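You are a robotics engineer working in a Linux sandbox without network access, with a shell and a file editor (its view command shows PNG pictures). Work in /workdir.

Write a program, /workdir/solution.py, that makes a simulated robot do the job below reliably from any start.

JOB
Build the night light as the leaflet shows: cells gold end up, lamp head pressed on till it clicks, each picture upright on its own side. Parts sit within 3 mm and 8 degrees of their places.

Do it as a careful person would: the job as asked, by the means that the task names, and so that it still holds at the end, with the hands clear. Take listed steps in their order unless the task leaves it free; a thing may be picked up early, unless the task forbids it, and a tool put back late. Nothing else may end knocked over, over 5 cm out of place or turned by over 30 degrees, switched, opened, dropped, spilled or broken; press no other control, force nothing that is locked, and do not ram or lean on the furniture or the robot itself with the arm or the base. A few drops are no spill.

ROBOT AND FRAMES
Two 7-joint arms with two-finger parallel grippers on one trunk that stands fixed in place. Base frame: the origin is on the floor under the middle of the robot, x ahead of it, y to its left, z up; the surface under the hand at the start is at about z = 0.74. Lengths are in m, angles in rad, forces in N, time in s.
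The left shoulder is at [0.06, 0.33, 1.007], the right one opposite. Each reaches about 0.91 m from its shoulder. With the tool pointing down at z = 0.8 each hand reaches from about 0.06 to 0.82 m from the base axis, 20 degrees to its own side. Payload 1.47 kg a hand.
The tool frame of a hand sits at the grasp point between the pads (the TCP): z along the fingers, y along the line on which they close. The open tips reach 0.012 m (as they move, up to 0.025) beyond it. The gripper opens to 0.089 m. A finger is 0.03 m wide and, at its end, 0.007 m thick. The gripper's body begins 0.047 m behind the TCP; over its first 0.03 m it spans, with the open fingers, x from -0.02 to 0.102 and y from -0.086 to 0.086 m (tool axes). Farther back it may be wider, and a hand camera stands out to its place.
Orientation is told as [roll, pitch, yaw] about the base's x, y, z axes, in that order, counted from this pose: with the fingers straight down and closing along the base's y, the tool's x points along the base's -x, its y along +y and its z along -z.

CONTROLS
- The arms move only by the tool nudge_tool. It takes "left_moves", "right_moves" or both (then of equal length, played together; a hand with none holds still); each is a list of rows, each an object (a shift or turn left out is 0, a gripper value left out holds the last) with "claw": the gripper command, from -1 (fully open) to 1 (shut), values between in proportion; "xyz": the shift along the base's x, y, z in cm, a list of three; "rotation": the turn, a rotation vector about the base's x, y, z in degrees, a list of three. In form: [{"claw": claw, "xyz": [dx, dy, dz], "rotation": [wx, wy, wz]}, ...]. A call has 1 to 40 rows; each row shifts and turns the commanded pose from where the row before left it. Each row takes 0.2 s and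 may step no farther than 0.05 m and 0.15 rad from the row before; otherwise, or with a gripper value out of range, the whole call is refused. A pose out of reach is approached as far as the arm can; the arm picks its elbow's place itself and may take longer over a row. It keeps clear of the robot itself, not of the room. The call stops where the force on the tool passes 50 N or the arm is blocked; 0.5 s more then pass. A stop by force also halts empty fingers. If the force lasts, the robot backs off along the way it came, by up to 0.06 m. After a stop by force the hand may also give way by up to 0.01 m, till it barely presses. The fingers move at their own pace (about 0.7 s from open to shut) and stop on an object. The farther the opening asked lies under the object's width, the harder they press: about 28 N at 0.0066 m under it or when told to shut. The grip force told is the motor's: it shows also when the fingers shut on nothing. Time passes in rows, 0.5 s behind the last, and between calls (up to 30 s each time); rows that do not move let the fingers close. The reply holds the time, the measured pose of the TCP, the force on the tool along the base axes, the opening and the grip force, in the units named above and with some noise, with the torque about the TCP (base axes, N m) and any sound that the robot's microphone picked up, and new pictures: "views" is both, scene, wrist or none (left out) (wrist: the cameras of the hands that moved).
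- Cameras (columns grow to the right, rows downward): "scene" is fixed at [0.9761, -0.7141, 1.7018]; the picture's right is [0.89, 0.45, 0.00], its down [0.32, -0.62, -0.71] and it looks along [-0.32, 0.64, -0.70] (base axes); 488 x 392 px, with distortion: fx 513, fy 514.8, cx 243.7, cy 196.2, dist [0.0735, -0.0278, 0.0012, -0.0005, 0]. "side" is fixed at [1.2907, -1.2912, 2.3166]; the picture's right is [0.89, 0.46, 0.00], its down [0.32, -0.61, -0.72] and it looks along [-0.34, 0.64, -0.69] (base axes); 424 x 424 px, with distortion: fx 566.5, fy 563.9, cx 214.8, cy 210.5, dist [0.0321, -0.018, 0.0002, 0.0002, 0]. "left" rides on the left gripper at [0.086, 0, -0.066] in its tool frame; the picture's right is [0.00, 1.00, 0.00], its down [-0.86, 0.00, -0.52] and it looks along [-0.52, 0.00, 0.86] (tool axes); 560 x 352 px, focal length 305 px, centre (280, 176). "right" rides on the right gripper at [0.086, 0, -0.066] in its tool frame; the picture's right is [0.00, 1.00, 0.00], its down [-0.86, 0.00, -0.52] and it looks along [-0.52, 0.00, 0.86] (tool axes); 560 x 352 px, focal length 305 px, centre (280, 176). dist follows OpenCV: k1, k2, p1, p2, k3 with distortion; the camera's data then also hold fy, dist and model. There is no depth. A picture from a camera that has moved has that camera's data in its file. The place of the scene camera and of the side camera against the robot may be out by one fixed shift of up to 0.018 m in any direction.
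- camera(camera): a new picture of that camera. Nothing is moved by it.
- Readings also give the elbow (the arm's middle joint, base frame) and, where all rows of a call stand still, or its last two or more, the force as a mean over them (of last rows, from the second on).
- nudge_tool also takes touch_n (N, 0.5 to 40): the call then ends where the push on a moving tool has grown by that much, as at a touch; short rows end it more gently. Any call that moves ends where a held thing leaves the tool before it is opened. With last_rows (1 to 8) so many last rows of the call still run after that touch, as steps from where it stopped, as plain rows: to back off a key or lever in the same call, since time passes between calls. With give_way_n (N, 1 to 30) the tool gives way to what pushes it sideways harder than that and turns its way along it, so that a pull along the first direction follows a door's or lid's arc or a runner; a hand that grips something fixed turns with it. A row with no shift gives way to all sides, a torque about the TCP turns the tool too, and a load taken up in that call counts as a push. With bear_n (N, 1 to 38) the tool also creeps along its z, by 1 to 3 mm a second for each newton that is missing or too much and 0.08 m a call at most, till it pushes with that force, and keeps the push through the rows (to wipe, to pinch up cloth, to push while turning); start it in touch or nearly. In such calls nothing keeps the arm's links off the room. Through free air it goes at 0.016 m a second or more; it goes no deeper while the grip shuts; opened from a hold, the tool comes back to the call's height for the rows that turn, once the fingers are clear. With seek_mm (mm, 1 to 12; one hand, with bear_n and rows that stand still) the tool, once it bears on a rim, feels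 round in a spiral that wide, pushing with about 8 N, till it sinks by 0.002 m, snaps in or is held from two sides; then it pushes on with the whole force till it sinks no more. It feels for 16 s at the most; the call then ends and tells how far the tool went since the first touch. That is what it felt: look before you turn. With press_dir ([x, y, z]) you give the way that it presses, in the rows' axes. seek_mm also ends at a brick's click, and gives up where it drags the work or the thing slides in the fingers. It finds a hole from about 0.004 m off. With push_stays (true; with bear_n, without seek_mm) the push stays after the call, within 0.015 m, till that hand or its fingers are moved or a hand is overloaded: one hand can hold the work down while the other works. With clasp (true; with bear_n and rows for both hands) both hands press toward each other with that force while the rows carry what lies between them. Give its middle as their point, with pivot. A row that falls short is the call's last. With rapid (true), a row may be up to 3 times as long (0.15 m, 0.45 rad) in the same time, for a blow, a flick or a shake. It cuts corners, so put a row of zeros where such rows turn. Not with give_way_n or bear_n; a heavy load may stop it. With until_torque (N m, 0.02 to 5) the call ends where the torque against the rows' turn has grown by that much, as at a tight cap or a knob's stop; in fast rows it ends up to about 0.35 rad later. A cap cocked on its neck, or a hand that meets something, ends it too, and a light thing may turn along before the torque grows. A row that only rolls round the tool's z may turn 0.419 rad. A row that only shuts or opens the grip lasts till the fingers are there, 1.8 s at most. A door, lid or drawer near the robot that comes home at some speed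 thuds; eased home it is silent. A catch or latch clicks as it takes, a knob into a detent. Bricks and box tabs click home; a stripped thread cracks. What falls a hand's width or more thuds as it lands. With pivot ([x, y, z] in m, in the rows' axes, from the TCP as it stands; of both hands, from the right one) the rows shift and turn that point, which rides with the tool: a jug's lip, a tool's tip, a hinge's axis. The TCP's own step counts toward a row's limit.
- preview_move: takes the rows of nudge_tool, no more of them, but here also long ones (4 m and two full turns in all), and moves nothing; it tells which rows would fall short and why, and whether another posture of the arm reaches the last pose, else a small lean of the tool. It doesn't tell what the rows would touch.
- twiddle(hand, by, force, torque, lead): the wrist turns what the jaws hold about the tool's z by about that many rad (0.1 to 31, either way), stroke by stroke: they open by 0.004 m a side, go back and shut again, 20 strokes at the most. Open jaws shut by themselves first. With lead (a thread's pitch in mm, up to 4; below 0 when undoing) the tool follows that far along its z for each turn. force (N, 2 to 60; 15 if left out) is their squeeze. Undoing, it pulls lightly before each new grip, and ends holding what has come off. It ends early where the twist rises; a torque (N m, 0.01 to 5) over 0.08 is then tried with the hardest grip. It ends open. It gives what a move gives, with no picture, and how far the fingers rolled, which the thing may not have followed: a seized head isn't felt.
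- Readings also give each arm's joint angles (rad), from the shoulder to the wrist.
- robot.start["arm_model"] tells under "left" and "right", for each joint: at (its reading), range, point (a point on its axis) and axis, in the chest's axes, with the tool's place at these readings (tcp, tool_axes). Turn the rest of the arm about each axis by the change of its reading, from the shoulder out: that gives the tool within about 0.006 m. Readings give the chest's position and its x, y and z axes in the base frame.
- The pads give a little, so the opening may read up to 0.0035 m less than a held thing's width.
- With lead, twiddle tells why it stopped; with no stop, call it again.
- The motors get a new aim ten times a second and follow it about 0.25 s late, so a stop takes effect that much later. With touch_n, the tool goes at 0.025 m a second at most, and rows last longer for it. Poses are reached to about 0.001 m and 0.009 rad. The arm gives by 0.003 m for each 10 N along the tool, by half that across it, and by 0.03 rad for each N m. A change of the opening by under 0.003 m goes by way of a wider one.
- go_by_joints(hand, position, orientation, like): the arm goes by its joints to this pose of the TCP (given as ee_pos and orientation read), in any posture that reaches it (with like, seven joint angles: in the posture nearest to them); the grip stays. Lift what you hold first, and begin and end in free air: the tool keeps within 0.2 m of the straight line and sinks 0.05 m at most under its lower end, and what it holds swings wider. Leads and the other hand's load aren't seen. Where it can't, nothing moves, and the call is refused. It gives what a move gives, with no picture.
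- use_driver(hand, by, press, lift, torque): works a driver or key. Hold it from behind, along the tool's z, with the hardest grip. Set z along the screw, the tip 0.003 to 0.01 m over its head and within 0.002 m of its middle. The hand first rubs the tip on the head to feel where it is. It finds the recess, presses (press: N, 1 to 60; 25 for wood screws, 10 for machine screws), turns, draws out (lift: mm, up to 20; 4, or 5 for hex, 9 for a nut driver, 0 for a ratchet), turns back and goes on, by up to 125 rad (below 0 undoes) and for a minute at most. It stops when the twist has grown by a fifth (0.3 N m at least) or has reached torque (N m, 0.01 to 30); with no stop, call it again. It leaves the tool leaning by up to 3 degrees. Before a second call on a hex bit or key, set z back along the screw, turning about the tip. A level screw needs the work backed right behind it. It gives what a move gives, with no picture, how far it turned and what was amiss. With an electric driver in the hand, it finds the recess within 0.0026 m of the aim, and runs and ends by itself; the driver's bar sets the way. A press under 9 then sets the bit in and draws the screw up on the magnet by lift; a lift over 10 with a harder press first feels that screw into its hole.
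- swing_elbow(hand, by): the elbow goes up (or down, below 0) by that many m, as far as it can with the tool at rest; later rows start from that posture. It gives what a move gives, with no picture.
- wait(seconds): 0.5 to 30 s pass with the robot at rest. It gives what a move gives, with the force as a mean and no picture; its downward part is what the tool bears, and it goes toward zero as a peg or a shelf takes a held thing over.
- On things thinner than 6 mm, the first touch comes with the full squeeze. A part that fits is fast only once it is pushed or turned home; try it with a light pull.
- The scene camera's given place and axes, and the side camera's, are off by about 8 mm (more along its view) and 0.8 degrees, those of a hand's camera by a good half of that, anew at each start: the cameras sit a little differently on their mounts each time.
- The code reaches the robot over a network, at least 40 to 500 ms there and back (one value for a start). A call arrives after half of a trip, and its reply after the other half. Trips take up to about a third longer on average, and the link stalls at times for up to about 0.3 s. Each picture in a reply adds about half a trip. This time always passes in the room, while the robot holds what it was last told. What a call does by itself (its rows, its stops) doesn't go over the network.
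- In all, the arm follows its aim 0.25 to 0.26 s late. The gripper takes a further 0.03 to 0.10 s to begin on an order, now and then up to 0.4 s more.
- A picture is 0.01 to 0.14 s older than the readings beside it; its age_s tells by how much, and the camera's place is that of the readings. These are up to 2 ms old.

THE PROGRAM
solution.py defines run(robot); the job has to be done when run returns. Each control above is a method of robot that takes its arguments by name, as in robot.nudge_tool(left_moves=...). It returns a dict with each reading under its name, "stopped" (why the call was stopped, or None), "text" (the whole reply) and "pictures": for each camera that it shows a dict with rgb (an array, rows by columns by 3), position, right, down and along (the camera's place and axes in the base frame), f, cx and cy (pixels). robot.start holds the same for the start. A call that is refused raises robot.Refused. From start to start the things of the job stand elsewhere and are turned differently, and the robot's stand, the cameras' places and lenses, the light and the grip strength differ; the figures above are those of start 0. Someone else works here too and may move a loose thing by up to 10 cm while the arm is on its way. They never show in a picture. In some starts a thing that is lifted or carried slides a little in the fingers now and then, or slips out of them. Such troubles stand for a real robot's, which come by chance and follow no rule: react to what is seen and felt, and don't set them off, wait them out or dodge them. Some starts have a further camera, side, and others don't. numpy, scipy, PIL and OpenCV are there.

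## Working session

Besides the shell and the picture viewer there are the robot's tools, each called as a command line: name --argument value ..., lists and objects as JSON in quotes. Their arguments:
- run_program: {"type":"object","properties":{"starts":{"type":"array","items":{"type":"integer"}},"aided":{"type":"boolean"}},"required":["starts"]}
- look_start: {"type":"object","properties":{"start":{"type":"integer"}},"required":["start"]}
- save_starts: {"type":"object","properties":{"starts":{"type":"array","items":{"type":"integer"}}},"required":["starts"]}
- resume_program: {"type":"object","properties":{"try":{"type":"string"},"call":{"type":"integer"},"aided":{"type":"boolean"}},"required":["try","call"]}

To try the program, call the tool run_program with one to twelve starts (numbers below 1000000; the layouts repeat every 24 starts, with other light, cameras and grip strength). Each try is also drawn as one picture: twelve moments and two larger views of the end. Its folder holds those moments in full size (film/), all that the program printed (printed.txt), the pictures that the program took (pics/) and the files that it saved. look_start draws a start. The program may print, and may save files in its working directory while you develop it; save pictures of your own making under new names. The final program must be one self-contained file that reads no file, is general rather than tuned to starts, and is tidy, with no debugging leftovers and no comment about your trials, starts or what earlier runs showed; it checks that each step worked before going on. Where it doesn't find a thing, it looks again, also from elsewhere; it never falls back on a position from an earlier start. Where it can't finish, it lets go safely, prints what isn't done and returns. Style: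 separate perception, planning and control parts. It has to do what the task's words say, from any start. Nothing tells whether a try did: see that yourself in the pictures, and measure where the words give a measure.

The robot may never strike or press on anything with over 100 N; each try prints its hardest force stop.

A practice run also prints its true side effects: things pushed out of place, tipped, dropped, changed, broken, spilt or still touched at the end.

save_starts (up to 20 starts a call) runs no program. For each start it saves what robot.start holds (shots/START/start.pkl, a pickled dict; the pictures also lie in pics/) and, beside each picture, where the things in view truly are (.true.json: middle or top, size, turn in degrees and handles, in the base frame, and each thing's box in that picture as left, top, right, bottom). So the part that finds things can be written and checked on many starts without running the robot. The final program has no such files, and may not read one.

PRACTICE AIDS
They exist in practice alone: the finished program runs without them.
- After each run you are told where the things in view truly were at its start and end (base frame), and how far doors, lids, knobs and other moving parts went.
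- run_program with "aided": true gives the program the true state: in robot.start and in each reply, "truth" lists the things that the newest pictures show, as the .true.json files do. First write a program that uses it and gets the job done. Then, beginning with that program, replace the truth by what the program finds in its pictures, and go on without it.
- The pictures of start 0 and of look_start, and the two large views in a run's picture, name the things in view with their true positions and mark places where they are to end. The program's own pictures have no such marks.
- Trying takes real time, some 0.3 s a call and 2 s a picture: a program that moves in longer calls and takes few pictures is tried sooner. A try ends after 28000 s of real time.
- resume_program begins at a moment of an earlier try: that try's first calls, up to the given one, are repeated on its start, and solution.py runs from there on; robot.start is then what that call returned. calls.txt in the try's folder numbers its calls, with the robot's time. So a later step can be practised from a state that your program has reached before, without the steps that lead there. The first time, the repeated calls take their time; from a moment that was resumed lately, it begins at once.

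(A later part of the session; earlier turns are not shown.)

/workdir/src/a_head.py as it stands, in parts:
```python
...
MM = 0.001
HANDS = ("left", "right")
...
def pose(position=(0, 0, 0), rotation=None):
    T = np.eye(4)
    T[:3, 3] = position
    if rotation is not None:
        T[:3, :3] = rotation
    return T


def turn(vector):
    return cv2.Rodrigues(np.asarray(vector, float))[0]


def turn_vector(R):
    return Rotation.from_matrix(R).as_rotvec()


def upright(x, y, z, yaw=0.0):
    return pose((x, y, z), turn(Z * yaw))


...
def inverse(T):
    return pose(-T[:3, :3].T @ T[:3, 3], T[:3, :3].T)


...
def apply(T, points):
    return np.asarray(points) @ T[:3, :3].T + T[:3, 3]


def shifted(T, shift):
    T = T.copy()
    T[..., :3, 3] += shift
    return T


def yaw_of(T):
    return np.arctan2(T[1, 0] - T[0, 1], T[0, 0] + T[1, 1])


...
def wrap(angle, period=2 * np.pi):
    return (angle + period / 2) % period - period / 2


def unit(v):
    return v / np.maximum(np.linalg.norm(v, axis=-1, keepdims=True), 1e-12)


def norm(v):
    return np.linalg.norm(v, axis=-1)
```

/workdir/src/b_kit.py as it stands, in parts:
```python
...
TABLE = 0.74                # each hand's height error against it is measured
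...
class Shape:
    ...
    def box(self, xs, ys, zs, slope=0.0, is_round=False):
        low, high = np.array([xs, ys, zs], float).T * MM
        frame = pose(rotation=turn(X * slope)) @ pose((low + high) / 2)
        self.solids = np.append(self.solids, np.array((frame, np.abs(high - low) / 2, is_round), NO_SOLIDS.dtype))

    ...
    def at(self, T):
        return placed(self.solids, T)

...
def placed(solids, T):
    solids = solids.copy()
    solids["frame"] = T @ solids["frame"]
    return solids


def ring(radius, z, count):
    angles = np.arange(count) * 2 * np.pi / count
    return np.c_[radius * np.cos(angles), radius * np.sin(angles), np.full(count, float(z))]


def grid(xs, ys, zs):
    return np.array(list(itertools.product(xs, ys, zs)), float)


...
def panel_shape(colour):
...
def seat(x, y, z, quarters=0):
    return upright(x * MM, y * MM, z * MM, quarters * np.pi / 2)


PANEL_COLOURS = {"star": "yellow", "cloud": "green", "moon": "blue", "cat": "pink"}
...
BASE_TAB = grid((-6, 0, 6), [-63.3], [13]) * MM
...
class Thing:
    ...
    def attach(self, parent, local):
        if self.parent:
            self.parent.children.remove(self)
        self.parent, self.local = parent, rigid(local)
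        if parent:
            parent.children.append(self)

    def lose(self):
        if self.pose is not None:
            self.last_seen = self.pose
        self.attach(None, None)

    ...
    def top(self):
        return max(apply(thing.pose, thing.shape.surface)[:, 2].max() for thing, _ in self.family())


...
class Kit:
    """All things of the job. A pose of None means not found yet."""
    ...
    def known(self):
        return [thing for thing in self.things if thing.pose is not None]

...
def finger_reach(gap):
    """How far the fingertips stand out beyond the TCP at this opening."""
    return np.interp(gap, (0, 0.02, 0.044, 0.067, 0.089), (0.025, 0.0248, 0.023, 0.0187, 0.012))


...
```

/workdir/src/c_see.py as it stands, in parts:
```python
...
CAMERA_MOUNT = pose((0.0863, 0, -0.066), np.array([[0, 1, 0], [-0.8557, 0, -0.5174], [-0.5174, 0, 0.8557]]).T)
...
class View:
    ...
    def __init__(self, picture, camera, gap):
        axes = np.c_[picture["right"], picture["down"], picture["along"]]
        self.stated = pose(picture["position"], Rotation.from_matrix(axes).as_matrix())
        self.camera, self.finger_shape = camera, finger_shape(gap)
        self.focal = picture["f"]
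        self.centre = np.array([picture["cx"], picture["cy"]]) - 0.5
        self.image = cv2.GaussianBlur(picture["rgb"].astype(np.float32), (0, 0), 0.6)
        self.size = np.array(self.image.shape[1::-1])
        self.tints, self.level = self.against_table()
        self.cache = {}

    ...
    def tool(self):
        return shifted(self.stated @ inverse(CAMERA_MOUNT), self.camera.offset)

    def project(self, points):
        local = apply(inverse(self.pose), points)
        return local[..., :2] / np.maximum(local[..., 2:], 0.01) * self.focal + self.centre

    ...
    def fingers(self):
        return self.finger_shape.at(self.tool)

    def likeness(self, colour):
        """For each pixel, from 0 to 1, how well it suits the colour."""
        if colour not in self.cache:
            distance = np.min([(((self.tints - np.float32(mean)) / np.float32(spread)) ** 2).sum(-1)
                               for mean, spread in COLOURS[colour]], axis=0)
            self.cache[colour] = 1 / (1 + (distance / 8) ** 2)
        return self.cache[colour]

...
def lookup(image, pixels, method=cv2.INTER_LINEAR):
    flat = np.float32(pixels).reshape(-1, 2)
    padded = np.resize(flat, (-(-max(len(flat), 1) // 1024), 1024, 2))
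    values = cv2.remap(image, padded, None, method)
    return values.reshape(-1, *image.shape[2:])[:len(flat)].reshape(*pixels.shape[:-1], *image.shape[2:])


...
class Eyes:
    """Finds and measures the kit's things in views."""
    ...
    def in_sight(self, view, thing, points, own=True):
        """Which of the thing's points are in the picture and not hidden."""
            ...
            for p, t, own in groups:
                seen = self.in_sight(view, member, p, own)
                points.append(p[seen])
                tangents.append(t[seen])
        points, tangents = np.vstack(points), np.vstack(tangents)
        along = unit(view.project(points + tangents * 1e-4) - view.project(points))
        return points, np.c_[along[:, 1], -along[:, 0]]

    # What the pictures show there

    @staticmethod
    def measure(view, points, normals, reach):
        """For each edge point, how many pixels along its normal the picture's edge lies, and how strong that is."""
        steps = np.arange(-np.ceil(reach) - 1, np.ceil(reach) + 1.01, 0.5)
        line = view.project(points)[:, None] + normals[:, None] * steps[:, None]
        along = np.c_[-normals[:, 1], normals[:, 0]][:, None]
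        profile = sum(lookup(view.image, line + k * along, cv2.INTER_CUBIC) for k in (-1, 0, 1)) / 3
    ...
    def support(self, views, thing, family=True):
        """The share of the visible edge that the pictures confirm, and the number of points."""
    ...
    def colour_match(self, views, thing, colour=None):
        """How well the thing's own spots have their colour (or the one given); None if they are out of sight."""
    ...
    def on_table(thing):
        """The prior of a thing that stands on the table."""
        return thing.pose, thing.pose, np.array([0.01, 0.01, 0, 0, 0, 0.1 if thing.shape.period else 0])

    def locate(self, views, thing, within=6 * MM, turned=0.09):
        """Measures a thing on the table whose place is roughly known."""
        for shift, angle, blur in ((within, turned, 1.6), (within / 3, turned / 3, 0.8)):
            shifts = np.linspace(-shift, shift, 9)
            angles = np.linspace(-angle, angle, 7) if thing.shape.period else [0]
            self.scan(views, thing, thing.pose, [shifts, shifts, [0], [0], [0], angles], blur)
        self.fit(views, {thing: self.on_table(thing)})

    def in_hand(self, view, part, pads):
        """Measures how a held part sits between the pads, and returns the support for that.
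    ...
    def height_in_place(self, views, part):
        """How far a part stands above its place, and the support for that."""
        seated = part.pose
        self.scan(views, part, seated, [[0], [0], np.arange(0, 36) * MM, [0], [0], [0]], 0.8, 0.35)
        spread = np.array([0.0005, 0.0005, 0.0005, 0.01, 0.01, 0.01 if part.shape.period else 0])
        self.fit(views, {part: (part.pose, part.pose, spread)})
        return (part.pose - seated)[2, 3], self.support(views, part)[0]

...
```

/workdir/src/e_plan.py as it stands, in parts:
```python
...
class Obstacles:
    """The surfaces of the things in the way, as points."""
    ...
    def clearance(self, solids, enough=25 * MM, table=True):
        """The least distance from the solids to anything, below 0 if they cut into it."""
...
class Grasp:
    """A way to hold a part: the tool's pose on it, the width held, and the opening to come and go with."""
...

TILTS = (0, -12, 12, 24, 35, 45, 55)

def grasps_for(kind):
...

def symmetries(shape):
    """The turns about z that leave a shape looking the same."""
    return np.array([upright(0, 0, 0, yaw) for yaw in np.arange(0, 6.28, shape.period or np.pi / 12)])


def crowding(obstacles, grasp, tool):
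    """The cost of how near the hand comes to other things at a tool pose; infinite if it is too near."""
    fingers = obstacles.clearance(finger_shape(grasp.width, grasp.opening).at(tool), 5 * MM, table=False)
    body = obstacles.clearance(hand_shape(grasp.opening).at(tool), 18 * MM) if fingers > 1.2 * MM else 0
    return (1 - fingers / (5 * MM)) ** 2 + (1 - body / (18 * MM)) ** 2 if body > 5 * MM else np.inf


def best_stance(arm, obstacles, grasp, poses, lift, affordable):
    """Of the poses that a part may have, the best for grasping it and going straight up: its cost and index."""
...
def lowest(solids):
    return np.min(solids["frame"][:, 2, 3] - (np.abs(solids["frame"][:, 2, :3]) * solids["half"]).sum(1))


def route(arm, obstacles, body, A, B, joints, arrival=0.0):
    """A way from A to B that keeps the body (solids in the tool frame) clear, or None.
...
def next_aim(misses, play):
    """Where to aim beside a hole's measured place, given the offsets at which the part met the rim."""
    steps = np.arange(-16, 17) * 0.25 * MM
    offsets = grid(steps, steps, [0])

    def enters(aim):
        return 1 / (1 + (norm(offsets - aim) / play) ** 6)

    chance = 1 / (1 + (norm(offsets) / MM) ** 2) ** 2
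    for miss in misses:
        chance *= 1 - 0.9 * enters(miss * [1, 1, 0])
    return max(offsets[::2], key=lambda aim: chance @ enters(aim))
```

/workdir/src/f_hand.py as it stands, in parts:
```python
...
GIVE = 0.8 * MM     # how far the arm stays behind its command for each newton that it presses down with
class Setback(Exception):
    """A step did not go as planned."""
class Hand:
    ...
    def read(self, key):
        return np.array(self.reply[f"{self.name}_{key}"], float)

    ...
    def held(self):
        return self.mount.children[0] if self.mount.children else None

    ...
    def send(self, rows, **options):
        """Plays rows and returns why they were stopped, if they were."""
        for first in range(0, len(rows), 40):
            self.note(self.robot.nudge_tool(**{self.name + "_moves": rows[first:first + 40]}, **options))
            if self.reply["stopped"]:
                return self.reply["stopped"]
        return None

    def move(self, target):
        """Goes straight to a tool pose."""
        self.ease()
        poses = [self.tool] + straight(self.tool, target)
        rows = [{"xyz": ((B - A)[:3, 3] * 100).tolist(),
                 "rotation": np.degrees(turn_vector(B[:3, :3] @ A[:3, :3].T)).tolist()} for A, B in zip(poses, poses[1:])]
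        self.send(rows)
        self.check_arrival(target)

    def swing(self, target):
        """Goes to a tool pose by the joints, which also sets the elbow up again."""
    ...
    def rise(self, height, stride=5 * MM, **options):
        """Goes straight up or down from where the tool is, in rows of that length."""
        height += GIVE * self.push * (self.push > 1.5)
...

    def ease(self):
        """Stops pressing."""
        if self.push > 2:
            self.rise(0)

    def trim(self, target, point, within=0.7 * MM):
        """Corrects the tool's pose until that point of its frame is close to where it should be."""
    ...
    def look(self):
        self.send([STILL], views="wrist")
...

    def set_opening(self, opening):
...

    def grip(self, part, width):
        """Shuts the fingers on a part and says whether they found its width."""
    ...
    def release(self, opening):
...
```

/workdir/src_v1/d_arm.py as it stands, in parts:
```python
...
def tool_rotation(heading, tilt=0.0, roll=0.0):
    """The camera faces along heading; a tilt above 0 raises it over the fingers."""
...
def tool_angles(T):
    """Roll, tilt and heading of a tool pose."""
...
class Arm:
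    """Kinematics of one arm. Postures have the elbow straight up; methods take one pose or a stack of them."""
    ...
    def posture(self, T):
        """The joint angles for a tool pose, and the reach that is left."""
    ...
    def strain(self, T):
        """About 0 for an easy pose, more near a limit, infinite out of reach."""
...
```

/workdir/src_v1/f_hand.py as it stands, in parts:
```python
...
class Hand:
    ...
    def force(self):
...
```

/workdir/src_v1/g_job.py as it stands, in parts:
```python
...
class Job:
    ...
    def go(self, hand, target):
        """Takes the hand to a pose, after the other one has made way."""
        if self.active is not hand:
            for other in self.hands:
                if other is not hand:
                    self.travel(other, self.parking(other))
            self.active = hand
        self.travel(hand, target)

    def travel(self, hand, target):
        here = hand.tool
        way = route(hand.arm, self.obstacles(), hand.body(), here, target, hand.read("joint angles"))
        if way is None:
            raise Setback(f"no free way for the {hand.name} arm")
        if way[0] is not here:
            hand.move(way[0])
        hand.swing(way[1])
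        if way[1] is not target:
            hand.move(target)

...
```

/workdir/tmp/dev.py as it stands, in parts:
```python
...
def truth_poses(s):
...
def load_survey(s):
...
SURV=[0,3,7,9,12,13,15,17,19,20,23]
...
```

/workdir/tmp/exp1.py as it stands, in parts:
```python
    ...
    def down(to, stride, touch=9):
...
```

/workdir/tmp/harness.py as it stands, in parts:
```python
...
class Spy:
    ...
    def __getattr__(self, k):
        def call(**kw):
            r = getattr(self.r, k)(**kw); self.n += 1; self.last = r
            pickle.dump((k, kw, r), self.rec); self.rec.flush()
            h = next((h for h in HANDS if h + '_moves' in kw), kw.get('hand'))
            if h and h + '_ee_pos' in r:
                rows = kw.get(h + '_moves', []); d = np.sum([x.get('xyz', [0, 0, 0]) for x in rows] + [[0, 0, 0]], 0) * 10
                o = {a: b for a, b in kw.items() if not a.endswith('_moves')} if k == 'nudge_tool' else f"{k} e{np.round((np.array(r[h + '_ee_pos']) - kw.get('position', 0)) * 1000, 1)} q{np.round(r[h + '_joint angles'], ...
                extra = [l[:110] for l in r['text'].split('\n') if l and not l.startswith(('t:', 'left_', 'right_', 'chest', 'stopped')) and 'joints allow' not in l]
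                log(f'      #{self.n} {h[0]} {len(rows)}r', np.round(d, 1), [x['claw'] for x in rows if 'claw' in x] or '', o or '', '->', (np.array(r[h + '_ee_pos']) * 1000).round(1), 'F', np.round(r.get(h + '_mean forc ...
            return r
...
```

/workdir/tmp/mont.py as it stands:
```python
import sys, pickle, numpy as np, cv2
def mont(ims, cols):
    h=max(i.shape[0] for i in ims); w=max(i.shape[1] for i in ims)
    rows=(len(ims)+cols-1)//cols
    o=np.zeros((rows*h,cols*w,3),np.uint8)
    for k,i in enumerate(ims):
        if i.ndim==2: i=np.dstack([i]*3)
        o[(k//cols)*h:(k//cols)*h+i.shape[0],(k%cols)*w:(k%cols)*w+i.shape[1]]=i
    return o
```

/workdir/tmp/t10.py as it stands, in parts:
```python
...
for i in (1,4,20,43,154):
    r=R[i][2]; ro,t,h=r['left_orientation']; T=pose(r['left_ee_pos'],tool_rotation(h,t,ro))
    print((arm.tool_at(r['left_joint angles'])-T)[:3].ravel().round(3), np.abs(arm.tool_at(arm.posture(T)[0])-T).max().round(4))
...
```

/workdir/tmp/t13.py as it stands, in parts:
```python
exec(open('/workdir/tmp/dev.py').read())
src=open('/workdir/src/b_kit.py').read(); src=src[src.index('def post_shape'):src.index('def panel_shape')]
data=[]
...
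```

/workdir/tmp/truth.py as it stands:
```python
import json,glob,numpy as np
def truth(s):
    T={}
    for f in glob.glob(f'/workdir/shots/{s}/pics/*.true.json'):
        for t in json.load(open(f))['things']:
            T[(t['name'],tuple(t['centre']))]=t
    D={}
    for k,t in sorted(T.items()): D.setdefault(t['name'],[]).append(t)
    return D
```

```bash
cd /workdir && cat > tmp/t18.py <<'E'
exec(open('/workdir/tmp/dev.py').read())
def groove(view,eyes,post):
    pts=[];tan=[]
    for k in range(4):
        T=post.pose@upright(0,0,0,k*np.pi/2); v=0;n=0
        for side in (-1,1):
            P=apply(T,grid([8.8],[2.15*side],np.arange(20,109,4))*MM); P=P[eyes.in_sight(view,post,P)]
            if not len(P): continue
            al=unit(view.project(P+T[:3,2]*1e-4)-view.project(P)); nn=np.c_[al[:,1],-al[:,0]]
            wide=norm(view.project(P+T[:3,1]*.0066*side)-view.project(P)); 
            wide=np.abs(((view.project(P+T[:3,1]*.0066*side)-view.project(P))*nn).sum(1))
            ok=wide>3.0
            sh,st=eyes.measure(view,P[ok],nn[ok],1.5); v+=np.sum((np.abs(sh)<1)*np.clip(st/.05-.4,0,1)); n+=ok.sum()
        pts.append((v,n))
    return np.array(pts)
for s in SURV:
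    kit,eyes,views=load_survey(s); out=[]
    for post in kit.posts:
        T=post.pose; sc=[]
        for k in range(4):
            post.pose=T@upright(0,0,0,k*np.pi/2); sc.append(eyes.support(views,post)[0])
        post.pose=T
        g=sum(groove(v,eyes,post) for v in views)
        out.append('%d %.2f [%s]'%(np.argmax(sc),sc[0]-max(sc[1:]),' '.join('%.1f'%(a/b) if b>8 else ' - ' for a,b in g)))
    print(s,len(views),' | '.join(out))
E
python3 tmp/t18.py
```

```text
0 4 0 0.04 [1.0 1.0  -  0.1] | 0 0.07 [1.0 1.0 0.0 0.0] | 0 0.02 [1.0 1.0  -   - ] | 0 0.06 [1.0 1.0 0.1 0.4]
3 4 0 0.02 [1.0  -   -  0.2] | 0 0.02 [1.0  -   -  0.0] | 3 -0.01 [1.0 1.0  -   - ] | 0 0.09 [ -   -  0.0 0.3]
7 4 1 -0.01 [1.0 1.0  -  0.1] | 0 0.04 [1.0 1.0  -  0.0] | 3 -0.00 [0.9 1.0 0.4  - ] | 0 0.05 [ -  1.0 0.1 0.3]
9 4 1 -0.04 [0.6  -   -   - ] | 0 0.01 [0.9  -   -   - ] | 1 -0.06 [ -  1.0  -   - ] | 0 0.11 [ -   -   -  0.1]
12 4 0 0.02 [1.0  -   -  0.1] | 0 0.03 [1.0  -   -  0.0] | 1 -0.02 [1.0 1.0  -   - ] | 0 0.12 [ -   -  0.0 0.3]
13 4 0 0.02 [0.8 1.0  -  0.1] | 0 0.02 [1.0 1.0  -  0.0] | 3 -0.00 [1.0 1.0 0.1  - ] | 0 0.08 [1.0  -  0.0 0.1]
15 4 0 0.06 [1.0 1.0 0.0 0.1] | 0 0.03 [1.0 1.0 0.0 0.0] | 0 0.02 [1.0 1.0  -   - ] | 0 0.08 [ -  1.0 0.2 0.2]
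17 4 0 0.04 [0.9 1.0  -  0.1] | 0 0.08 [1.0 1.0 0.0 0.0] | 0 0.03 [1.0 1.0  -   - ] | 0 0.09 [ -  1.0 0.0 0.3]
19 4 0 0.03 [0.9  -   -   - ] | 0 0.03 [1.0 1.0  -  0.0] | 1 -0.01 [1.0 0.9  -   - ] | 0 0.11 [ -   -  0.0 0.3]
20 4 0 0.06 [1.0  -  0.0 0.1] | 0 0.07 [1.0 1.0 0.0 0.1] | 1 -0.00 [1.0 1.0  -   - ] | 0 0.10 [ -  1.0 0.1 0.3]
23 4 0 0.04 [1.0  -   -   - ] | 0 0.03 [1.0 1.0  -  0.1] | 1 -0.00 [1.0 1.0  -   - ] | 0 0.08 [ -   -  0.0 0.3]
```

```bash
cd /workdir && cat > src/g_move.py <<'E'

# ----------------------------------------------------------------------------
# Control: moving about and looking
# ----------------------------------------------------------------------------

MOUNT_SPREAD = np.array([0.004] * 3 + [0.007] * 3)
FOUND = 0.55        # the confidence that a search has to reach
IN_PLACE = 0.62     # the support that a thing has where it is thought to be


class Moved(Setback):
    """A thing was found at another place."""


class Workplace:
    """Both hands and what they know of the table."""

    def __init__(self, robot):
        self.robot, self.kit = robot, Kit()
        self.eyes = Eyes(self.kit)
        self.hands = [Hand(robot, name) for name in HANDS]
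        self.active = None
        self.usual_support = {}

    # Moving

    def obstacles(self, *but):
        return Obstacles(thing for thing in self.kit.known()
                         if thing not in but and all(thing.root is not hand.mount for hand in self.hands))

    def go(self, hand, target, watch=None):
        """Takes the hand to a pose, after the other one has made way."""
        if self.active is not hand:
            for other in self.hands:
                if other is not hand:
                    self.park(other)
            self.active = hand
        self.travel(hand, target, watch)

    def park(self, hand):
        target = pose((0.33, np.sign(hand.arm.shoulder[1]) * 0.45, 1.09), tool_rotation(np.pi))
        if norm(hand.tool - target).max() > 0.02:
            self.travel(hand, target)

    def travel(self, hand, target, watch=None):
        """Goes up, across and down. Before it goes lower than the top of watch, it looks that this is in its place."""
        hand.ease()
        here, body = hand.tool, hand.body()
        dip = watch.top() + 8 * MM - lowest(placed(body, target)) if watch else 0
        way = route(hand.arm, self.obstacles(), body, here, target, hand.read("joint angles"), target[2, 3] + dip)
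        if way is None:
            raise Setback(f"there is no free way for the {hand.name} arm")
        if way[0] is not here:
            hand.move(way[0])
        hand.swing(way[1])
        if dip > 15 * MM:
            self.follow(hand, hand.look(), watch)
        if way[1] is not target:
            hand.move(target, **({"touch_n": 8} if hand.held else {}))

    # Looking

    def look_down(self, hand, spot, height):
        arm = hand.arm
        azimuth = arm.azimuth(spot)
        R = tool_rotation(azimuth + np.pi, np.radians(31))
        for distance in np.arange(max(norm((spot - arm.shoulder)[:2]), 0.42), 0.3, -0.02):
            eye = np.r_[arm.shoulder[:2] + distance * np.array([np.cos(azimuth), np.sin(azimuth)]), height]
            target = pose(eye - R @ CAMERA_MOUNT[:3, 3], R)
            if arm.strain(target) < 0.5:
                break
        self.go(hand, target)
        return hand.look()

    def look_around(self, hand, point, distance=0.2):
        """Views of a point from several sides, as far as the hand gets there."""
        views, obstacles = [], self.obstacles()
        for turned in (-1.9, 0.0, 1.9):
            heading = hand.arm.azimuth(point) + np.pi + turned
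            for tilt, far in itertools.product((0, 20, 40), (distance, distance + 0.05, distance + 0.1)):
                R = tool_rotation(heading, np.radians(tilt if turned == 0 else 0))
                target = pose(point - R @ apply(CAMERA_MOUNT, Z * far), R)
                if hand.arm.strain(target) < 0.7 and obstacles.clearance(placed(hand.body(), target)) > 0.02:
                    self.go(hand, target)
                    views.append(hand.look())
                    break
        return views

    def nearest_hand(self, point):
        return min(self.hands, key=lambda hand: norm((point - hand.arm.shoulder)[:2]) - 0.1 * (hand is self.active))

    def find(self, thing, centre, radius, views):
        """Searches the views for a thing on the table, adding views from other places till it is found."""
        for x, y in ((0, 0), (-1, 1), (-1, -1), (1, -1), (1, 1), (0, 0)):
            if len(views) > 1:
                before, confidence = thing.pose, self.eyes.search(views, thing, centre, radius)
                log("search", thing.name, confidence, thing.pose[:3, 3])
                if confidence > FOUND:
                    return
                thing.pose = before
            spot = centre + np.array([x, y, 0]) * radius / 2
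            views.append(self.look_down(self.nearest_hand(spot), spot, 1.15))
        raise Setback(f"the {thing.name} was not found")

    def follow(self, hand, view, thing):
        """Measures a thing on the table again. If it is not there, looks for it and raises Moved."""
        before = thing.pose
        enough = min(IN_PLACE, 0.85 * self.usual_support.get(thing, 1))
        self.eyes.fit([view], {thing: self.eyes.on_table(thing)}, reaches=(4, 3, 2, 1.5))
        support, count = self.eyes.support([view], thing)
        if support < enough and count > 30:
            thing.pose = before
            self.eyes.locate([view], thing)
            support, count = self.eyes.support([view], thing)
        log("follow", thing.name, (thing.pose - before)[:3, 3] * 1000, np.degrees(wrap(yaw_of(thing.pose) - yaw_of(before))), support, count)
        if count <= 30:
            thing.pose = before
        elif support < enough:
            thing.pose = before
            show(self, view, "gone")
            views = []
            self.find(thing, before[:3, 3], 0.16, views)
            thing.pose = min(thing.pose @ symmetries(thing.shape), key=lambda T: abs(wrap(yaw_of(T) - yaw_of(before))))
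            if norm((thing.pose - before)[:3, 3]) < 4 * MM:
                self.usual_support[thing] = support
            raise Moved(f"the {thing.name} keeps moving")

    # The first survey

    def survey(self):
        """Finds all things and calibrates the hand cameras on them."""
        kit, scene = self.kit, self.robot.start["pictures"]["scene"]
        middle = scene["position"] + scene["along"] * (TABLE + 0.04 - scene["position"][2]) / scene["along"][2]
        for hand in self.hands:
            hand.rise(max(1.09 - hand.tool[2, 3], 0), 0.04)
        left, right = self.hands
        views = [self.look_down(hand, middle + (x, y, 0), 1.17)
                 for hand, x, y in ((left, -0.12, 0.1), (left, 0.1, 0.1), (right, -0.1, -0.15), (right, 0.12, -0.15))]
        for thing in kit.loose:
            self.find(thing, middle, 0.45, views)
        for hand in (right, left):
            views += self.look_around(hand, apply(kit.base.pose, Z * 0.02))
        tray_middle = apply(kit.tray.pose, (0, 0.027, 0.09))
        views += self.look_around(self.nearest_hand(tray_middle), tray_middle)
        spreads = {left.camera: np.r_[MOUNT_SPREAD, 0, 0, 0.004], right.camera: np.r_[MOUNT_SPREAD, 0.002, 0.002, 0.004]}
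        self.eyes.fit(views, {thing: self.eyes.on_table(thing) for thing in (kit.base, kit.frame, kit.tray, kit.rack)},
                      spreads, reaches=(10, 8, 6, 4, 3, 2, 1.5, 1.5))
        for hand in self.hands:
            hand.camera.calibrated = True
            hand.mount.pose = hand.tool
            log("camera", hand.name, hand.camera.error * 1000)
        for thing in (kit.lamp, kit.roof, kit.leaflet):
            self.eyes.locate(views, thing)
        for thing in kit.loose:
            log("found", thing.name, thing.pose[:3, 3], np.degrees(yaw_of(thing.pose)), self.eyes.confidence(views, thing))
        self.eyes.find_tab(views)
        self.eyes.sort_panels(views)
        for post in kit.posts:
            self.eyes.find_grooves(views, post)
E
cat > src/h_job.py <<'E'

# ----------------------------------------------------------------------------
# Control: the job
# ----------------------------------------------------------------------------

class Job(Workplace):
    def __init__(self, robot):
        super().__init__(robot)
        self.done = []

    def plan(self, part, place):
        """The cheapest way to bring a part to a place on the base: cost, hand, grasp and the part's turn."""
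        obstacles, best, fit = self.obstacles(part), (np.inf, None, None, None), FITS[part.kind]
        turns = symmetries(part.shape)
        for grasp, hand in itertools.product(sorted(grasps_for(part.kind), key=lambda grasp: grasp.cost), self.hands):
            cost = grasp.cost + 0.08 * (hand is not self.active)
            pick, k = best_stance(hand.arm, obstacles, grasp, part.pose @ turns, APPROACH, best[0] - cost)
            if k is not None:
                put, _ = best_stance(hand.arm, obstacles, grasp, shifted(self.kit.base.pose @ place @ turns, Z * grasp.short),
                                     fit.hover - grasp.short, best[0] - cost - pick)
                if cost + pick + put < best[0]:
                    best = cost + pick + put, hand, grasp, turns[k]
        return best

    def choose(self, parts, places):
        """Shares out a step's places among like parts, and takes the hardest pair first."""
        plans = {(i, j): self.plan(part, place) for (i, part), (j, place) in itertools.product(enumerate(parts), enumerate(places))
                 if part.name == parts[j].name}
        shares = [list(enumerate(order)) for order in itertools.permutations(range(len(parts)))]
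        share = min((pairs for pairs in shares if all(pair in plans for pair in pairs)),
                    key=lambda pairs: sum(min(plans[pair][0], 20) for pair in pairs))
        possible = [pair for pair in share if np.isfinite(plans[pair][0])]
        if not possible:
            raise Setback(f"no grasp reaches both the {parts[0].name} and its place")
        pair = max(possible, key=lambda pair: plans[pair][0])
        log("cost", plans[pair][0])
        return pair, plans[pair][1:]

    def pick(self, hand, part, grasp):
        tips = Z * finger_reach(grasp.width)
        self.go(hand, shifted(part.pose @ grasp.local, Z * APPROACH), watch=part.root)
        hand.set_opening(grasp.opening)
        view = hand.look()
        self.follow(hand, view, part.root)
        show(self, view, "pick")
        target = part.pose @ grasp.local
        hand.trim(shifted(target, Z * APPROACH), tips, 1.2 * MM)
        hand.rise((target - hand.tool)[2, 3], touch_n=4)
        if hand.tool[2, 3] > target[2, 3] + 4 * MM:
            self.let_go(hand, grasp)
            raise Setback(f"the fingers met something on their way to the {part.name}")
        hand.trim(target, tips, 1.0 * MM)
        if not hand.grip(part, grasp.width):
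            self.let_go(hand, grasp)
            raise Setback(f"the fingers missed the {part.name}")
        log("gripped", hand.gap, part.local[:3, 3] * 1000, inverse(grasp.local)[:3, 3] * 1000)
        hand.rise(FITS[part.kind].lift)
        self.measure_held(hand, hand.look())

    def measure_held(self, hand, view):
        part = hand.held
        before = part.pose
        support = self.eyes.in_hand(view, part, hand.pads)
        D = inverse(before) @ part.pose
        log("in hand", D[:3, 3] * 1000, np.degrees(turn_vector(D[:3, :3])), support)
        show(self, view, "held")

    def let_go(self, hand, grasp):
        hand.release(grasp.opening)
        hand.rise(APPROACH, 8 * MM)

    def put(self, hand, grasp, holder, place, fit):
        """Brings the held part into a place of a holder and lets go of it."""
        part, turns, misses = hand.held, symmetries(hand.held.shape), []
        for _ in range(4):
            _, k = best_stance(hand.arm, self.obstacles(), grasp, shifted(holder.pose @ place @ turns, Z * grasp.short),
                               fit.hover - grasp.short, np.inf)
            if k is None:
                raise Setback(f"the place of the {part.name} is out of reach")
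            try:
                self.go(hand, shifted(holder.pose @ place @ turns[k] @ inverse(part.local), Z * fit.hover), watch=holder)
                while len(misses) < 9:
                    height = self.insert(hand, grasp, holder, place @ turns[k], fit, misses)
                    if height is not None:
                        self.let_go(hand, grasp)
                        part.attach(holder, place @ turns[k])
                        return height
                break
            except Moved:
                continue
        raise Setback(f"the {part.name} does not go into its place")

    def insert(self, hand, grasp, holder, place, fit, misses):
        """One try from above. Returns how far the part ended over its seat, or None if it met the rim."""
        part = hand.held
        view = hand.look()
        self.follow(hand, view, holder)
        self.measure_held(hand, view)
        seated = holder.pose @ place

        def error():
            return (part.pose - seated)[:3, 3]

        aim = next_aim(misses, fit.play) + Z * fit.hover
        hand.trim(shifted(seated @ inverse(part.local), aim), part.local[:3, 3])
        log("  aim", aim * 1000, error() * 1000, np.degrees(turn_vector(part.pose[:3, :3] @ seated[:3, :3].T)))
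        hand.lower(error()[2], fit.entry, grasp.short or -OVERSHOOT, fit.touch)
        log("  down", error() * 1000, hand.push)
        if fit.entry - fit.safe > error()[2] > grasp.short + 3 * MM:
            hand.lower(error()[2], fit.entry, grasp.short or -OVERSHOOT, fit.force)
            log("  more", error() * 1000, hand.push)
        landed = error()
        if landed[2] < fit.entry - fit.safe and not grasp.short:
            hand.ease()
            self.measure_held(hand, hand.look())
            log("  seen", error() * 1000)
        if error()[2] < fit.entry - fit.safe:
            return error()[2] - grasp.short
        log("  MISS")
        misses.append(landed)
        hand.rise(fit.hover - error()[2])
        return None

    def inspect(self, hand, part, close_look):
        """Checks that a part sits in its place, and presses it home if it stands too high."""
        holder, place = part.parent, part.local
        views = [hand.look()] if close_look else []
        for _ in range(4):
            part.local = place
            views = views or self.look_around(hand, apply(part.pose, PRESS_POINTS[part.kind] * MM))
            self.eyes.fit(views, {holder: self.eyes.on_table(holder)})
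            height, support = self.eyes.height_in_place(views, part)
            log("placed", height * 1000, support, len(views))
            for view in views[:2]: show(self, view, "after")
            if support > IN_PLACE and height < 2 * MM:
                part.local = place
                return
            if not close_look:
                if support < IN_PLACE:
                    break
                self.press_home(part, height)
            views, close_look = [], False
        part.lose()
        raise Setback(f"the {part.name} does not sit in its place")

    def press_home(self, part, height):
        """Presses on a part with shut fingers."""
        obstacles, point = self.obstacles(part), PRESS_POINTS[part.kind]
        poses = part.pose @ symmetries(part.shape)
        poses = poses[poses[:, 2] @ np.r_[point * MM, 1] > np.max(poses[:, 2] @ np.r_[point * MM, 1]) - MM]
        options = []
        for tilt, heading, hand in itertools.product((0, 12, 24, 35), (0, 90, 180, 270), self.hands):
            grasp = Grasp(point, 0, 0, 0, heading, tilt)
            cost, k = best_stance(hand.arm, obstacles, grasp, poses, 0.02, np.inf)
            if k is not None:
                options.append((cost + grasp.cost + 0.1 * (hand is not self.active), hand, poses[k] @ grasp.local))
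        if not options:
            raise Setback(f"the {part.name} can't be pressed home")
        _, hand, target = min(options, key=lambda option: option[0])
        hand.set_opening(0)
        self.go(hand, shifted(target, Z * 0.02))
        hand.rise(-0.045 - height, 1.5 * MM, touch_n=FITS[part.kind].force + 8)
        hand.rise(0.03)

    def fit_one(self, parts, places):
        """Does one part of a step and returns the indices of that part and its place."""
        for part in parts:
            if part.pose is None:
                self.recover(part)
        (i, j), (hand, grasp, turned) = self.choose(parts, places)
        part = parts[i]
        log("==", part.name, hand.name, np.degrees(tool_angles(grasp.local)), grasp.width)
        part.pose = part.pose @ turned
        origin = part.parent, part.local
        try:
            self.pick(hand, part, grasp)
            height = self.put(hand, grasp, self.kit.base, places[j], FITS[part.kind])
        except Setback as setback:
            log("SETBACK", setback)
            if hand.held:
                self.put_back(hand, grasp, *origin)
            raise
        self.inspect(hand, part, abs(height) < 4 * MM)
        truth_log(self, part.name)
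        return i, j

    def put_back(self, hand, grasp, holder, place):
        part = hand.held
        if holder:
            self.put(hand, grasp, holder, place, HOLDER_FITS[part.kind])
            self.inspect(hand, part, True)
        else:
            self.go(hand, shifted(place @ inverse(part.local), Z * 0.025))
            hand.rise(-0.04, 2 * MM, touch_n=3)
            self.let_go(hand, grasp)
            part.pose = place

    def recover(self, part):
        dev_recover(self, part)

    def build(self):
        self.survey()
        for parts, places in self.kit.steps():
            parts, places, setbacks = list(parts), list(places), 0
            while parts:
                try:
                    i, j = self.fit_one(parts, places)
                    self.done.append(parts.pop(i))
                    places.pop(j)
                except Setback as setback:
                    log("SETBACK", setback)
                    setbacks += 1
                    if setbacks > 7:
                        raise
        for hand in self.hands:
            self.park(hand)
E
rm src/g_job.py
python3 - <<'E'
s=open('src/e_plan.py').read()
s=s.replace('''TILTS = (0,''','''class Fit:
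    """How a kind of part goes into its place. Heights are over its seat, in mm; forces in N."""

    def __init__(self, lift, hover, entry, safe, play, touch, force):
        self.lift = lift * MM       # lifts it out of its holder
        self.hover = hover * MM     # where it is aimed
        self.entry = entry * MM     # where it would meet the rim
        self.safe = safe * MM       # this far in, it stays when let go
        self.play = play * MM       # how far beside the middle it still goes in
        self.touch, self.force = touch, force   # to stop at on the rim, and once it is in


FITS = {"cell": Fit(24, 28, 18, 9, 1.0, 7, 8), "lamp": Fit(20, 49, 39, 26, 2.0, 7, 20),
        "post": Fit(24, 22, 13, 7, 1.0, 9, 9), "panel": Fit(34, 128, 110, 40, 0.8, 4, 9),
        "frame": Fit(20, 19, 9, 5, 1.5, 5, 9), "roof": Fit(20, 20, 10, 5, 1.2, 6, 9)}
HOLDER_FITS = {"cell": Fit(24, 22, 12, 7, 1.0, 6, 6), "post": Fit(24, 22, 12, 7, 1.0, 8, 8),
               "panel": Fit(34, 36, 24, 12, 0.8, 4, 6)}
PRESS_POINTS = {kind: np.array(point, float) for kind, point in dict(
    cell=(0, 0, 50), lamp=(0, 0, 63), post=(0, 0, 119), panel=(0, 0, 109), frame=(0, 45, 11), roof=(0, 0, 46.5)).items()}
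APPROACH = 40 * MM      # the last straight stretch down to a grasp
OVERSHOOT = 6 * MM      # how far beyond its seat a part is sent, so that it is felt to arrive
TILTS = (0,''')
s=s.replace("grasp.opening).at(tool), 5 * MM, table=False)","grasp.opening).at(tool), 5 * MM, table=False)")
s=s.replace('''    steps = np.arange(-16, 17) * 0.25 * MM
''','''    if not misses:
        return np.zeros(3)
    steps = np.arange(-16, 17) * 0.25 * MM
''')
open('src/e_plan.py','w').write(s)

s=open('src/f_hand.py').read()
s=s.replace("def move(self, target):","def move(self, target, **options):").replace('''        self.send(rows)
        self.check''','''        self.send(rows, **options)
        self.check''')
s=s.replace('''    def ease(self):''','''    def lower(self, height, entry, end, force):
        """Lowers what it holds from one height to another, slowly about the entry and at the end, till it meets that force."""
        rows, height = [], height - GIVE * self.push * (self.push > 1.5)
        while height > end + 0.1 * MM:
            fast = min(height - max(end, 0) - 10 * MM, 40 * MM) if height < entry - 10 * MM else 0
            step = min(max(fast, 1.5 * MM), height - end)
            rows.append({"xyz": [0.0, 0.0, -step * 100]})
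            height -= step
        self.send(rows, touch_n=force)

    def ease(self):''')
open('src/f_hand.py','w').write(s)

s=open('src/c_see.py').read()
s+='''
    # Telling like things apart

    def find_tab(self, views):
        """Turns the base's model so that its red tab is where the pictures show it."""
        base, scores = self.kit.base, []
        poses = base.pose @ symmetries(base.shape)
        for base.pose in poses:
            points = apply(base.pose, BASE_TAB)
            red = np.concatenate([lookup(view.likeness("red"), view.project(points[self.in_sight(view, base, points)]))
                                  for view in views])
            scores.append(red.sum() / (len(red) + 1) + self.support(views, base)[0])
        log("tab", scores)
        base.pose = poses[np.argmax(scores)]

    def sort_panels(self, views):
        """Names the panels by their colours."""
        panels = list(self.kit.panels.values())
        match = np.array([[self.colour_match(views, panel, colour) or 0 for panel in panels] for colour in PANEL_COLOURS.values()])
        order = max(itertools.permutations(range(4)), key=lambda order: match[range(4), order].sum())
        log("colours", match[range(4), order])
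        for (name, colour), k in zip(PANEL_COLOURS.items(), order):
            self.kit.panels[name] = panels[k]
            panels[k].name, panels[k].shape = name + " panel", panel_shape(colour)

    def find_grooves(self, views, post, presumed=15):
        """Turns a post's model so that its grooves are where the pictures show them."""
        scores, poses = [], [post.pose @ seat(0, 0, 0, quarters) for quarters in range(4)]
        for post.pose in poses:
            support, count = self.support(views, post)
            scores.append((support - 0.65) * count + presumed * (not scores))
        log("grooves", np.round(scores))
        post.pose = poses[np.argmax(scores)]
'''
open('src/c_see.py','w').write(s)
s=open('src/e_plan.py').read()
a=s.index('def symmetries'); b=s.index('def crowding')
sym=s[a:b]; open('src/e_plan.py','w').write(s[:a]+s[b:])
s=open('src/b_kit.py').read()
s=s.replace('def ring(radius',sym+'def ring(radius'); open('src/b_kit.py','w').write(s)
E
cat > tmp/dry.py <<'E'
"""kinematic dry run of the whole job with ideal arms and no vision"""
import sys,pickle,glob,time,copy
sys.path.insert(0,'/workdir/tmp')
exec(open('/workdir/tmp/dev.py').read())
for f in sorted(glob.glob('/workdir/src/[g-z]_*.py')): exec(compile(open(f).read(),f,'exec'))
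OUT=[]
def log(*a):
    if a[0]=='cost': OUT.append('%.1f'%a[1])
    if a[0]=='==': OUT[-1]=f"{a[1][:2]}{a[2][0].upper()}{a[3][1]:.0f}{'e' if a[4]>.08 else ''}:"+OUT[-1]
    if a[0]=='SETBACK': OUT.append('<<%s>>'%a[1])
def show(*a): pass
def truth_log(*a): pass
class Mock:
    Refused=KeyError
    def __init__(s,n):
        s.start=pickle.load(open(f'/workdir/shots/{n}/start.pkl','rb')); s.state={k:v for k,v in s.start.items() if k!='pictures'}; s.arms={h:Arm(s.start,h) for h in HANDS}; s.job=None; s.calls=0; s.looks=0
    def get(s,h):
        r,t,y=s.state[h+'_orientation']; return pose(s.state[h+'_ee_pos'],tool_rotation(y,t,r))
    def set(s,h,T):
        s.state[h+'_ee_pos']=T[:3,3]; s.state[h+'_orientation']=tool_angles(T); s.state[h+'_joint angles']=s.arms[h].posture(T)[0]
        if s.arms[h].posture(T)[1]<.002: OUT.append('<<reach %.0f>>'%(s.arms[h].posture(T)[1]*1000))
    def nudge_tool(s,**kw):
        h='left' if 'left_moves' in kw else 'right'; T=s.get(h); s.calls+=1; s.looks+='views' in kw
        hand=s.job.hands[HANDS.index(h)]
        for r in kw[h+'_moves']:
            T=pose(T[:3,3]+np.array(r.get('xyz',[0,0,0]))/100,turn(np.radians(r.get('rotation',[0.,0,0])))@T[:3,:3])
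            if 'claw' in r: s.state[h+'_finger_gap']=max(.0445*(1-r['claw']),s.width if r['claw']==1 else 0)
        if 'touch_n' in kw and hand.held and sum(r['xyz'][2] for r in kw[h+'_moves'])<0 and 'rotation' not in r and s.short==0: T=shifted(T,Z*OVERSHOOT)
        s.set(h,T); return dict(s.state,stopped=None)
    def go_by_joints(s,hand,position,orientation,like):
        s.calls+=1; r,t,y=orientation; s.set(hand,pose(position,tool_rotation(y,t,r))); return dict(s.state,stopped=None)
def dry(n,change=None):
    OUT.clear(); rb=Mock(n); job=rb.job=Job(rb); kit=job.kit; truth=truth_poses(n); E=job.eyes
    if change: change(truth)
    def search(views,thing,c,r):
        thing.pose=truth[[k for k in truth if getattr(kit,k) is thing][0]]; return 1
    def sort(views):
        P=list(kit.panels.values()); kit.panels=dict(moon=P[0],star=P[1],cat=P[2],cloud=P[3])
        for k,p in kit.panels.items(): p.name=k+' panel'
        OUT.append('views%d/%d'%tuple(sum(v.camera is h.camera for v in views) for h in job.hands))
    E.search=search; E.fit=E.locate=E.find_tab=E.find_grooves=lambda *a,**k:None; E.sort_panels=sort
    E.support=lambda *a:(1,100); E.confidence=E.in_hand=lambda *a:1; E.height_in_place=lambda *a:(0,1)
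    pick=job.pick
    def p2(hand,part,grasp): rb.width=grasp.width; rb.short=grasp.short; pick(hand,part,grasp)
    job.pick=p2; t0=time.time()
    try: job.build()
    except Setback as e: OUT.append('FAIL')
    out=[o for i,o in enumerate(OUT) if i==0 or o!=OUT[i-1]]
    print(n,'%.0fs'%(time.time()-t0),rb.calls,rb.looks,' '.join(out),flush=True)
if __name__=='__main__':
    for n in sys.argv[1:]: dry(int(n))
E
(python3 tmp/dry.py $(seq 0 11) > tmp/o1.txt 2>&1 &) ; python3 tmp/dry.py $(seq 12 23) > tmp/o2.txt 2>&1; sleep 20; cat tmp/o1.txt tmp/o2.txt | cut -c1-420
```

```text
0 19s 261 84 views8/5 ceL-12:0.2 ceR0:0.6 laR0:0.0 poL0:0.1 poL0:0.0 clR32e:1.6 stL24:0.6 caL24:1.0 moR12:0.3 toR0:0.0 roR0:0.0
Traceback (most recent call last):
  File "/workdir/tmp/dry.py", line 51, in <module>
    for n in sys.argv[1:]: dry(int(n))
                           ~~~^^^^^^^^
  File "/workdir/tmp/dry.py", line 46, in dry
    try: job.build()
         ~~~~~~~~~^^
  File "/workdir/src/h_job.py", line 202, in build
    self.survey()
    ~~~~~~~~~~~^^
  File "/workdir/src/g_move.py", line 140, in survey
    self.find(thing, middle, 0.45, views)
    ~~~~~~~~~^^^^^^^^^^^^^^^^^^^^^^^^^^^^
  File "/workdir/src/g_move.py", line 96, in find
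    before, confidence = thing.pose, self.eyes.search(views, thing, centre, radius)
                                     ~~~~~~~~~~~~~~~~^^^^^^^^^^^^^^^^^^^^^^^^^^^^^^
  File "/workdir/tmp/dry.py", line 36, in search
    thing.pose=truth[[k for k in truth if getattr(kit,k) is thing][0]]; return 1
                     ~~~~~~~~~~~~~~~~~~~~~~~~~~~~~~~~~~~~~~~~~~~~~^^^
IndexError: list index out of range
Traceback (most recent call last):
  File "/workdir/tmp/dry.py", line 51, in <module>
    for n in sys.argv[1:]: dry(int(n))
                           ~~~^^^^^^^^
  File "/workdir/tmp/dry.py", line 46, in dry
    try: job.build()
         ~~~~~~~~~^^
  File "/workdir/src/h_job.py", line 202, in build
    self.survey()
    ~~~~~~~~~~~^^
  File "/workdir/src/g_move.py", line 140, in survey
    self.find(thing, middle, 0.45, views)
    ~~~~~~~~~^^^^^^^^^^^^^^^^^^^^^^^^^^^^
  File "/workdir/src/g_move.py", line 96, in find
    before, confidence = thing.pose, self.eyes.search(views, thing, centre, radius)
                                     ~~~~~~~~~~~~~~~~^^^^^^^^^^^^^^^^^^^^^^^^^^^^^^
  File "/workdir/tmp/dry.py", line 36, in search
    thing.pose=truth[[k for k in truth if getattr(kit,k) is thing][0]]; return 1
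                     ~~~~~~~~~~~~~~~~~~~~~~~~~~~~~~~~~~~~~~~~~~~~~^^^
IndexError: list index out of range
```

```bash
cd /workdir && python3 - <<'E'
s=open('tmp/dry.py').read()
s=s.replace("thing.pose=truth[[k for k in truth if getattr(kit,k) is thing][0]]; return 1","thing.pose=([truth[k] for k in truth if getattr(kit,k) is thing]+[upright(3,3,TABLE)])[0]; return 1")
s=s.replace("out=[o for i,o in enumerate(OUT) if i==0 or o!=OUT[i-1]]","out=[o for i,o in enumerate(OUT) if i==0 or o!=OUT[i-1] or o[0]!='<']")
open('tmp/dry.py','w').write(s)
E
(python3 tmp/dry.py $(seq 0 11) > tmp/o1.txt 2>&1 &) ; python3 tmp/dry.py $(seq 12 23) > tmp/o2.txt 2>&1; sleep 20; cat tmp/o1.txt tmp/o2.txt | cut -c1-330
```

```text
0 19s 261 84 views8/5 ceL-12:0.2 ceR0:0.6 laR0:0.0 poL0:0.1 poL0:0.0 poL0:0.0 poL0:0.0 clR32e:1.6 stL24:0.6 caL24:1.0 moR12:0.3 toR0:0.0 roR0:0.0
1 18s 258 85 views8/5 ceL-12:0.2 ceL0:0.5 laL0:0.0 poL0:0.1 poL0:0.1 poL0:0.0 poL0:0.0 clL12:0.1 stR0:0.1 caL12:0.2 moR0:0.1 toR0:0.0 roR0:0.0
2 13s 260 85 views8/5 ceL-12:0.2 ceL-12:0.6 laL0:0.0 poL0:0.1 poL0:0.1 poL0:0.0 poL0:0.0 clL24:0.7 stR12:0.2 caR24:0.7 moR0:0.0 toR0:0.0 roR0:0.0
3 13s 255 85 views8/5 ceL-12:0.2 ceL0:0.5 laL0:0.0 poL0:0.1 poL0:0.1 poL0:0.0 poL0:0.0 clL35:1.6 stL24:0.6 caL24:0.8 moR0:0.2 toR0:0.0 roR12:0.1
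4 16s 258 85 views8/5 ceL-12:0.2 ceL-12:0.5 laL0:0.0 poL0:0.1 poL0:0.1 poL0:0.0 poL0:0.0 clL12:0.2 stR0:0.1 caL12:0.2 moR0:0.1 toR0:0.0 roR0:0.0
5 20s 260 85 views8/5 ceL-12:0.2 ceL-12:0.5 laL0:0.0 poL0:0.1 poL0:0.1 poL0:0.0 poL0:0.0 clL24:0.5 stL12:0.2 caL12:0.3 moR0:0.1 toR0:0.0 roR0:0.0
6 20s 256 83 views8/5 ceL-12:0.2 ceR0:0.6 laR0:0.0 poL0:0.1 poL0:0.0 poL0:0.0 poL0:0.0 clR32e:1.9 stL24:0.6 caR24e:1.3 moR12:0.2 toR0:0.0 roR0:0.0
7 11s 261 85 views8/5 ceL-12:0.3 ceL0:0.6 laL0:0.0 poL0:0.0 poL0:0.0 poL0:0.0 poL0:0.0 clR0:0.2 stR0:0.1 caR0:0.1 moR0:0.1 toR0:0.0 roR0:0.0
8 13s 257 84 views8/5 ceL-12:0.2 ceL0:0.5 laL0:0.0 poL12:0.2 poL0:0.1 poL0:0.0 poL0:0.0 clR32e:1.6 stR12:0.3 caR24:0.9 moR12:0.2 toR0:0.0 roR0:0.0
9 18s 262 85 views8/5 ceL-12:0.3 ceR0:0.6 laR0:0.1 poL0:0.1 poL0:0.0 poL0:0.0 poL0:0.0 clL24:0.7 stL24:0.6 caL24:0.8 moR12:0.3 toR0:0.0 roR0:0.0
10 19s 258 85 views8/5 ceR-12:0.4 ceR0:0.5 laR0:0.0 poL0:0.1 poL0:0.0 poL0:0.0 poL0:0.0 stR0:0.2 clL12:0.2 caL12:0.2 moL0:0.1 toR0:0.1 roR0:0.0
11 20s 264 85 views8/5 ceL-12:0.3 ceL0:0.5 laL0:0.0 poL12:0.2 poL12:0.2 poL0:0.1 poL0:0.0 clR12:0.5 stR0:0.1 caR0:0.1 moR0:0.1 toR0:0.0 roR0:0.0
12 17s 261 85 views8/5 ceL-12:0.4 ceL0:0.5 laL0:0.0 poL0:0.1 poL0:0.0 poL0:0.0 poL0:0.0 clR0:0.2 stR0:0.1 caR0:0.1 moR0:0.1 toR0:0.0 roR0:0.0
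13 17s 253 83 views8/3 ceL24:1.2 ceL0:0.8 laL0:0.0 poL-12:0.2 poL0:0.1 poL0:0.1 poL0:0.0 stL0:0.1 clL0:0.0 moL0:0.1 caL0:0.0 toL0:0.3 roL0:0.0
14 16s 256 83 views8/5 ceL-12:0.2 ceR0:0.6 laR0:0.0 poL0:0.1 poL0:0.1 poL0:0.0 poL0:0.0 clR32e:1.7 stL24:0.6 caR24e:1.2 moR12:0.2 toR0:0.0 roR12:0.1
15 16s 255 83 views8/5 ceL-12:0.3 ceL0:0.5 laR0:0.1 poR12:0.2 poR12:0.1 poR0:0.1 poR0:0.0 clR32e:1.9 stR24:0.8 caR24e:1.1 moR12:0.2 toR0:0.0 roR0:0.0
16 19s 260 84 views8/5 ceL-12:0.2 ceR0:0.6 laR0:0.0 poL0:0.1 poL0:0.0 poL0:0.0 poL0:0.0 clR24e:1.6 stR12:0.2 caR24:1.2 moR0:0.1 toR0:0.0 roR0:0.0
17 20s 257 84 views8/5 ceL-12:0.3 ceL0:0.5 laL0:0.0 poL12:0.2 poL12:0.2 poL0:0.1 poL0:0.0 clR24e:1.2 stR12:0.3 caR24:0.7 moR0:0.1 toR0:0.0 roR0:0.1
18 17s 251 82 views8/5 ceL-12:0.2 ceL0:0.5 laL0:0.0 poL0:0.1 poL0:0.1 poL0:0.0 poL0:0.0 clR24e:1.3 stR12e:0.8 caR24e:1.3 moR0:0.1 toR0:0.0 roR0:0.0
19 13s 173 59 views8/5 ceL-12:0.3 ceL0:0.5 laR0:0.1 poR12:0.1 poR0:0.1 poR12:0.1 poR0:0.0 stR12e:1.0 <<no grasp reaches both the cloud panel and its place>> FAIL
20 17s 251 82 views8/5 ceL-12:0.3 ceL0:0.5 laR0:0.1 poL24:0.7 poR0:0.1 poL0:0.1 poL0:0.0 clR32e:1.8 stR12e:0.9 caR24e:1.2 moR12:0.2 toR0:0.0 roR0:0.0
21 18s 253 82 views8/5 ceL-12:0.3 ceL0:0.5 laR0:0.1 poR12:0.1 poL0:0.1 poR0:0.2 poR0:0.0 clR32e:1.9 stR12e:0.8 caR24e:1.3 moR0:0.2 toR0:0.0 roR0:0.0
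22 20s 251 82 views8/5 ceL-12:0.2 ceL0:0.5 laL0:0.0 poL0:0.1 poL0:0.1 poL0:0.1 poL0:0.1 clR24e:1.2 stR12e:0.8 caR12e:0.8 moR0:0.1 toR0:0.0 roR0:0.0
23 19s 258 83 views6/5 ceL-12:0.4 ceL0:0.5 laL0:0.0 poL24:0.6 poL12:0.2 poL12:0.1 poL0:0.0 clR24:0.7 stR12:0.2 caR0:0.1 moR0:0.1 toR0:0.1 roR0:0.0
```

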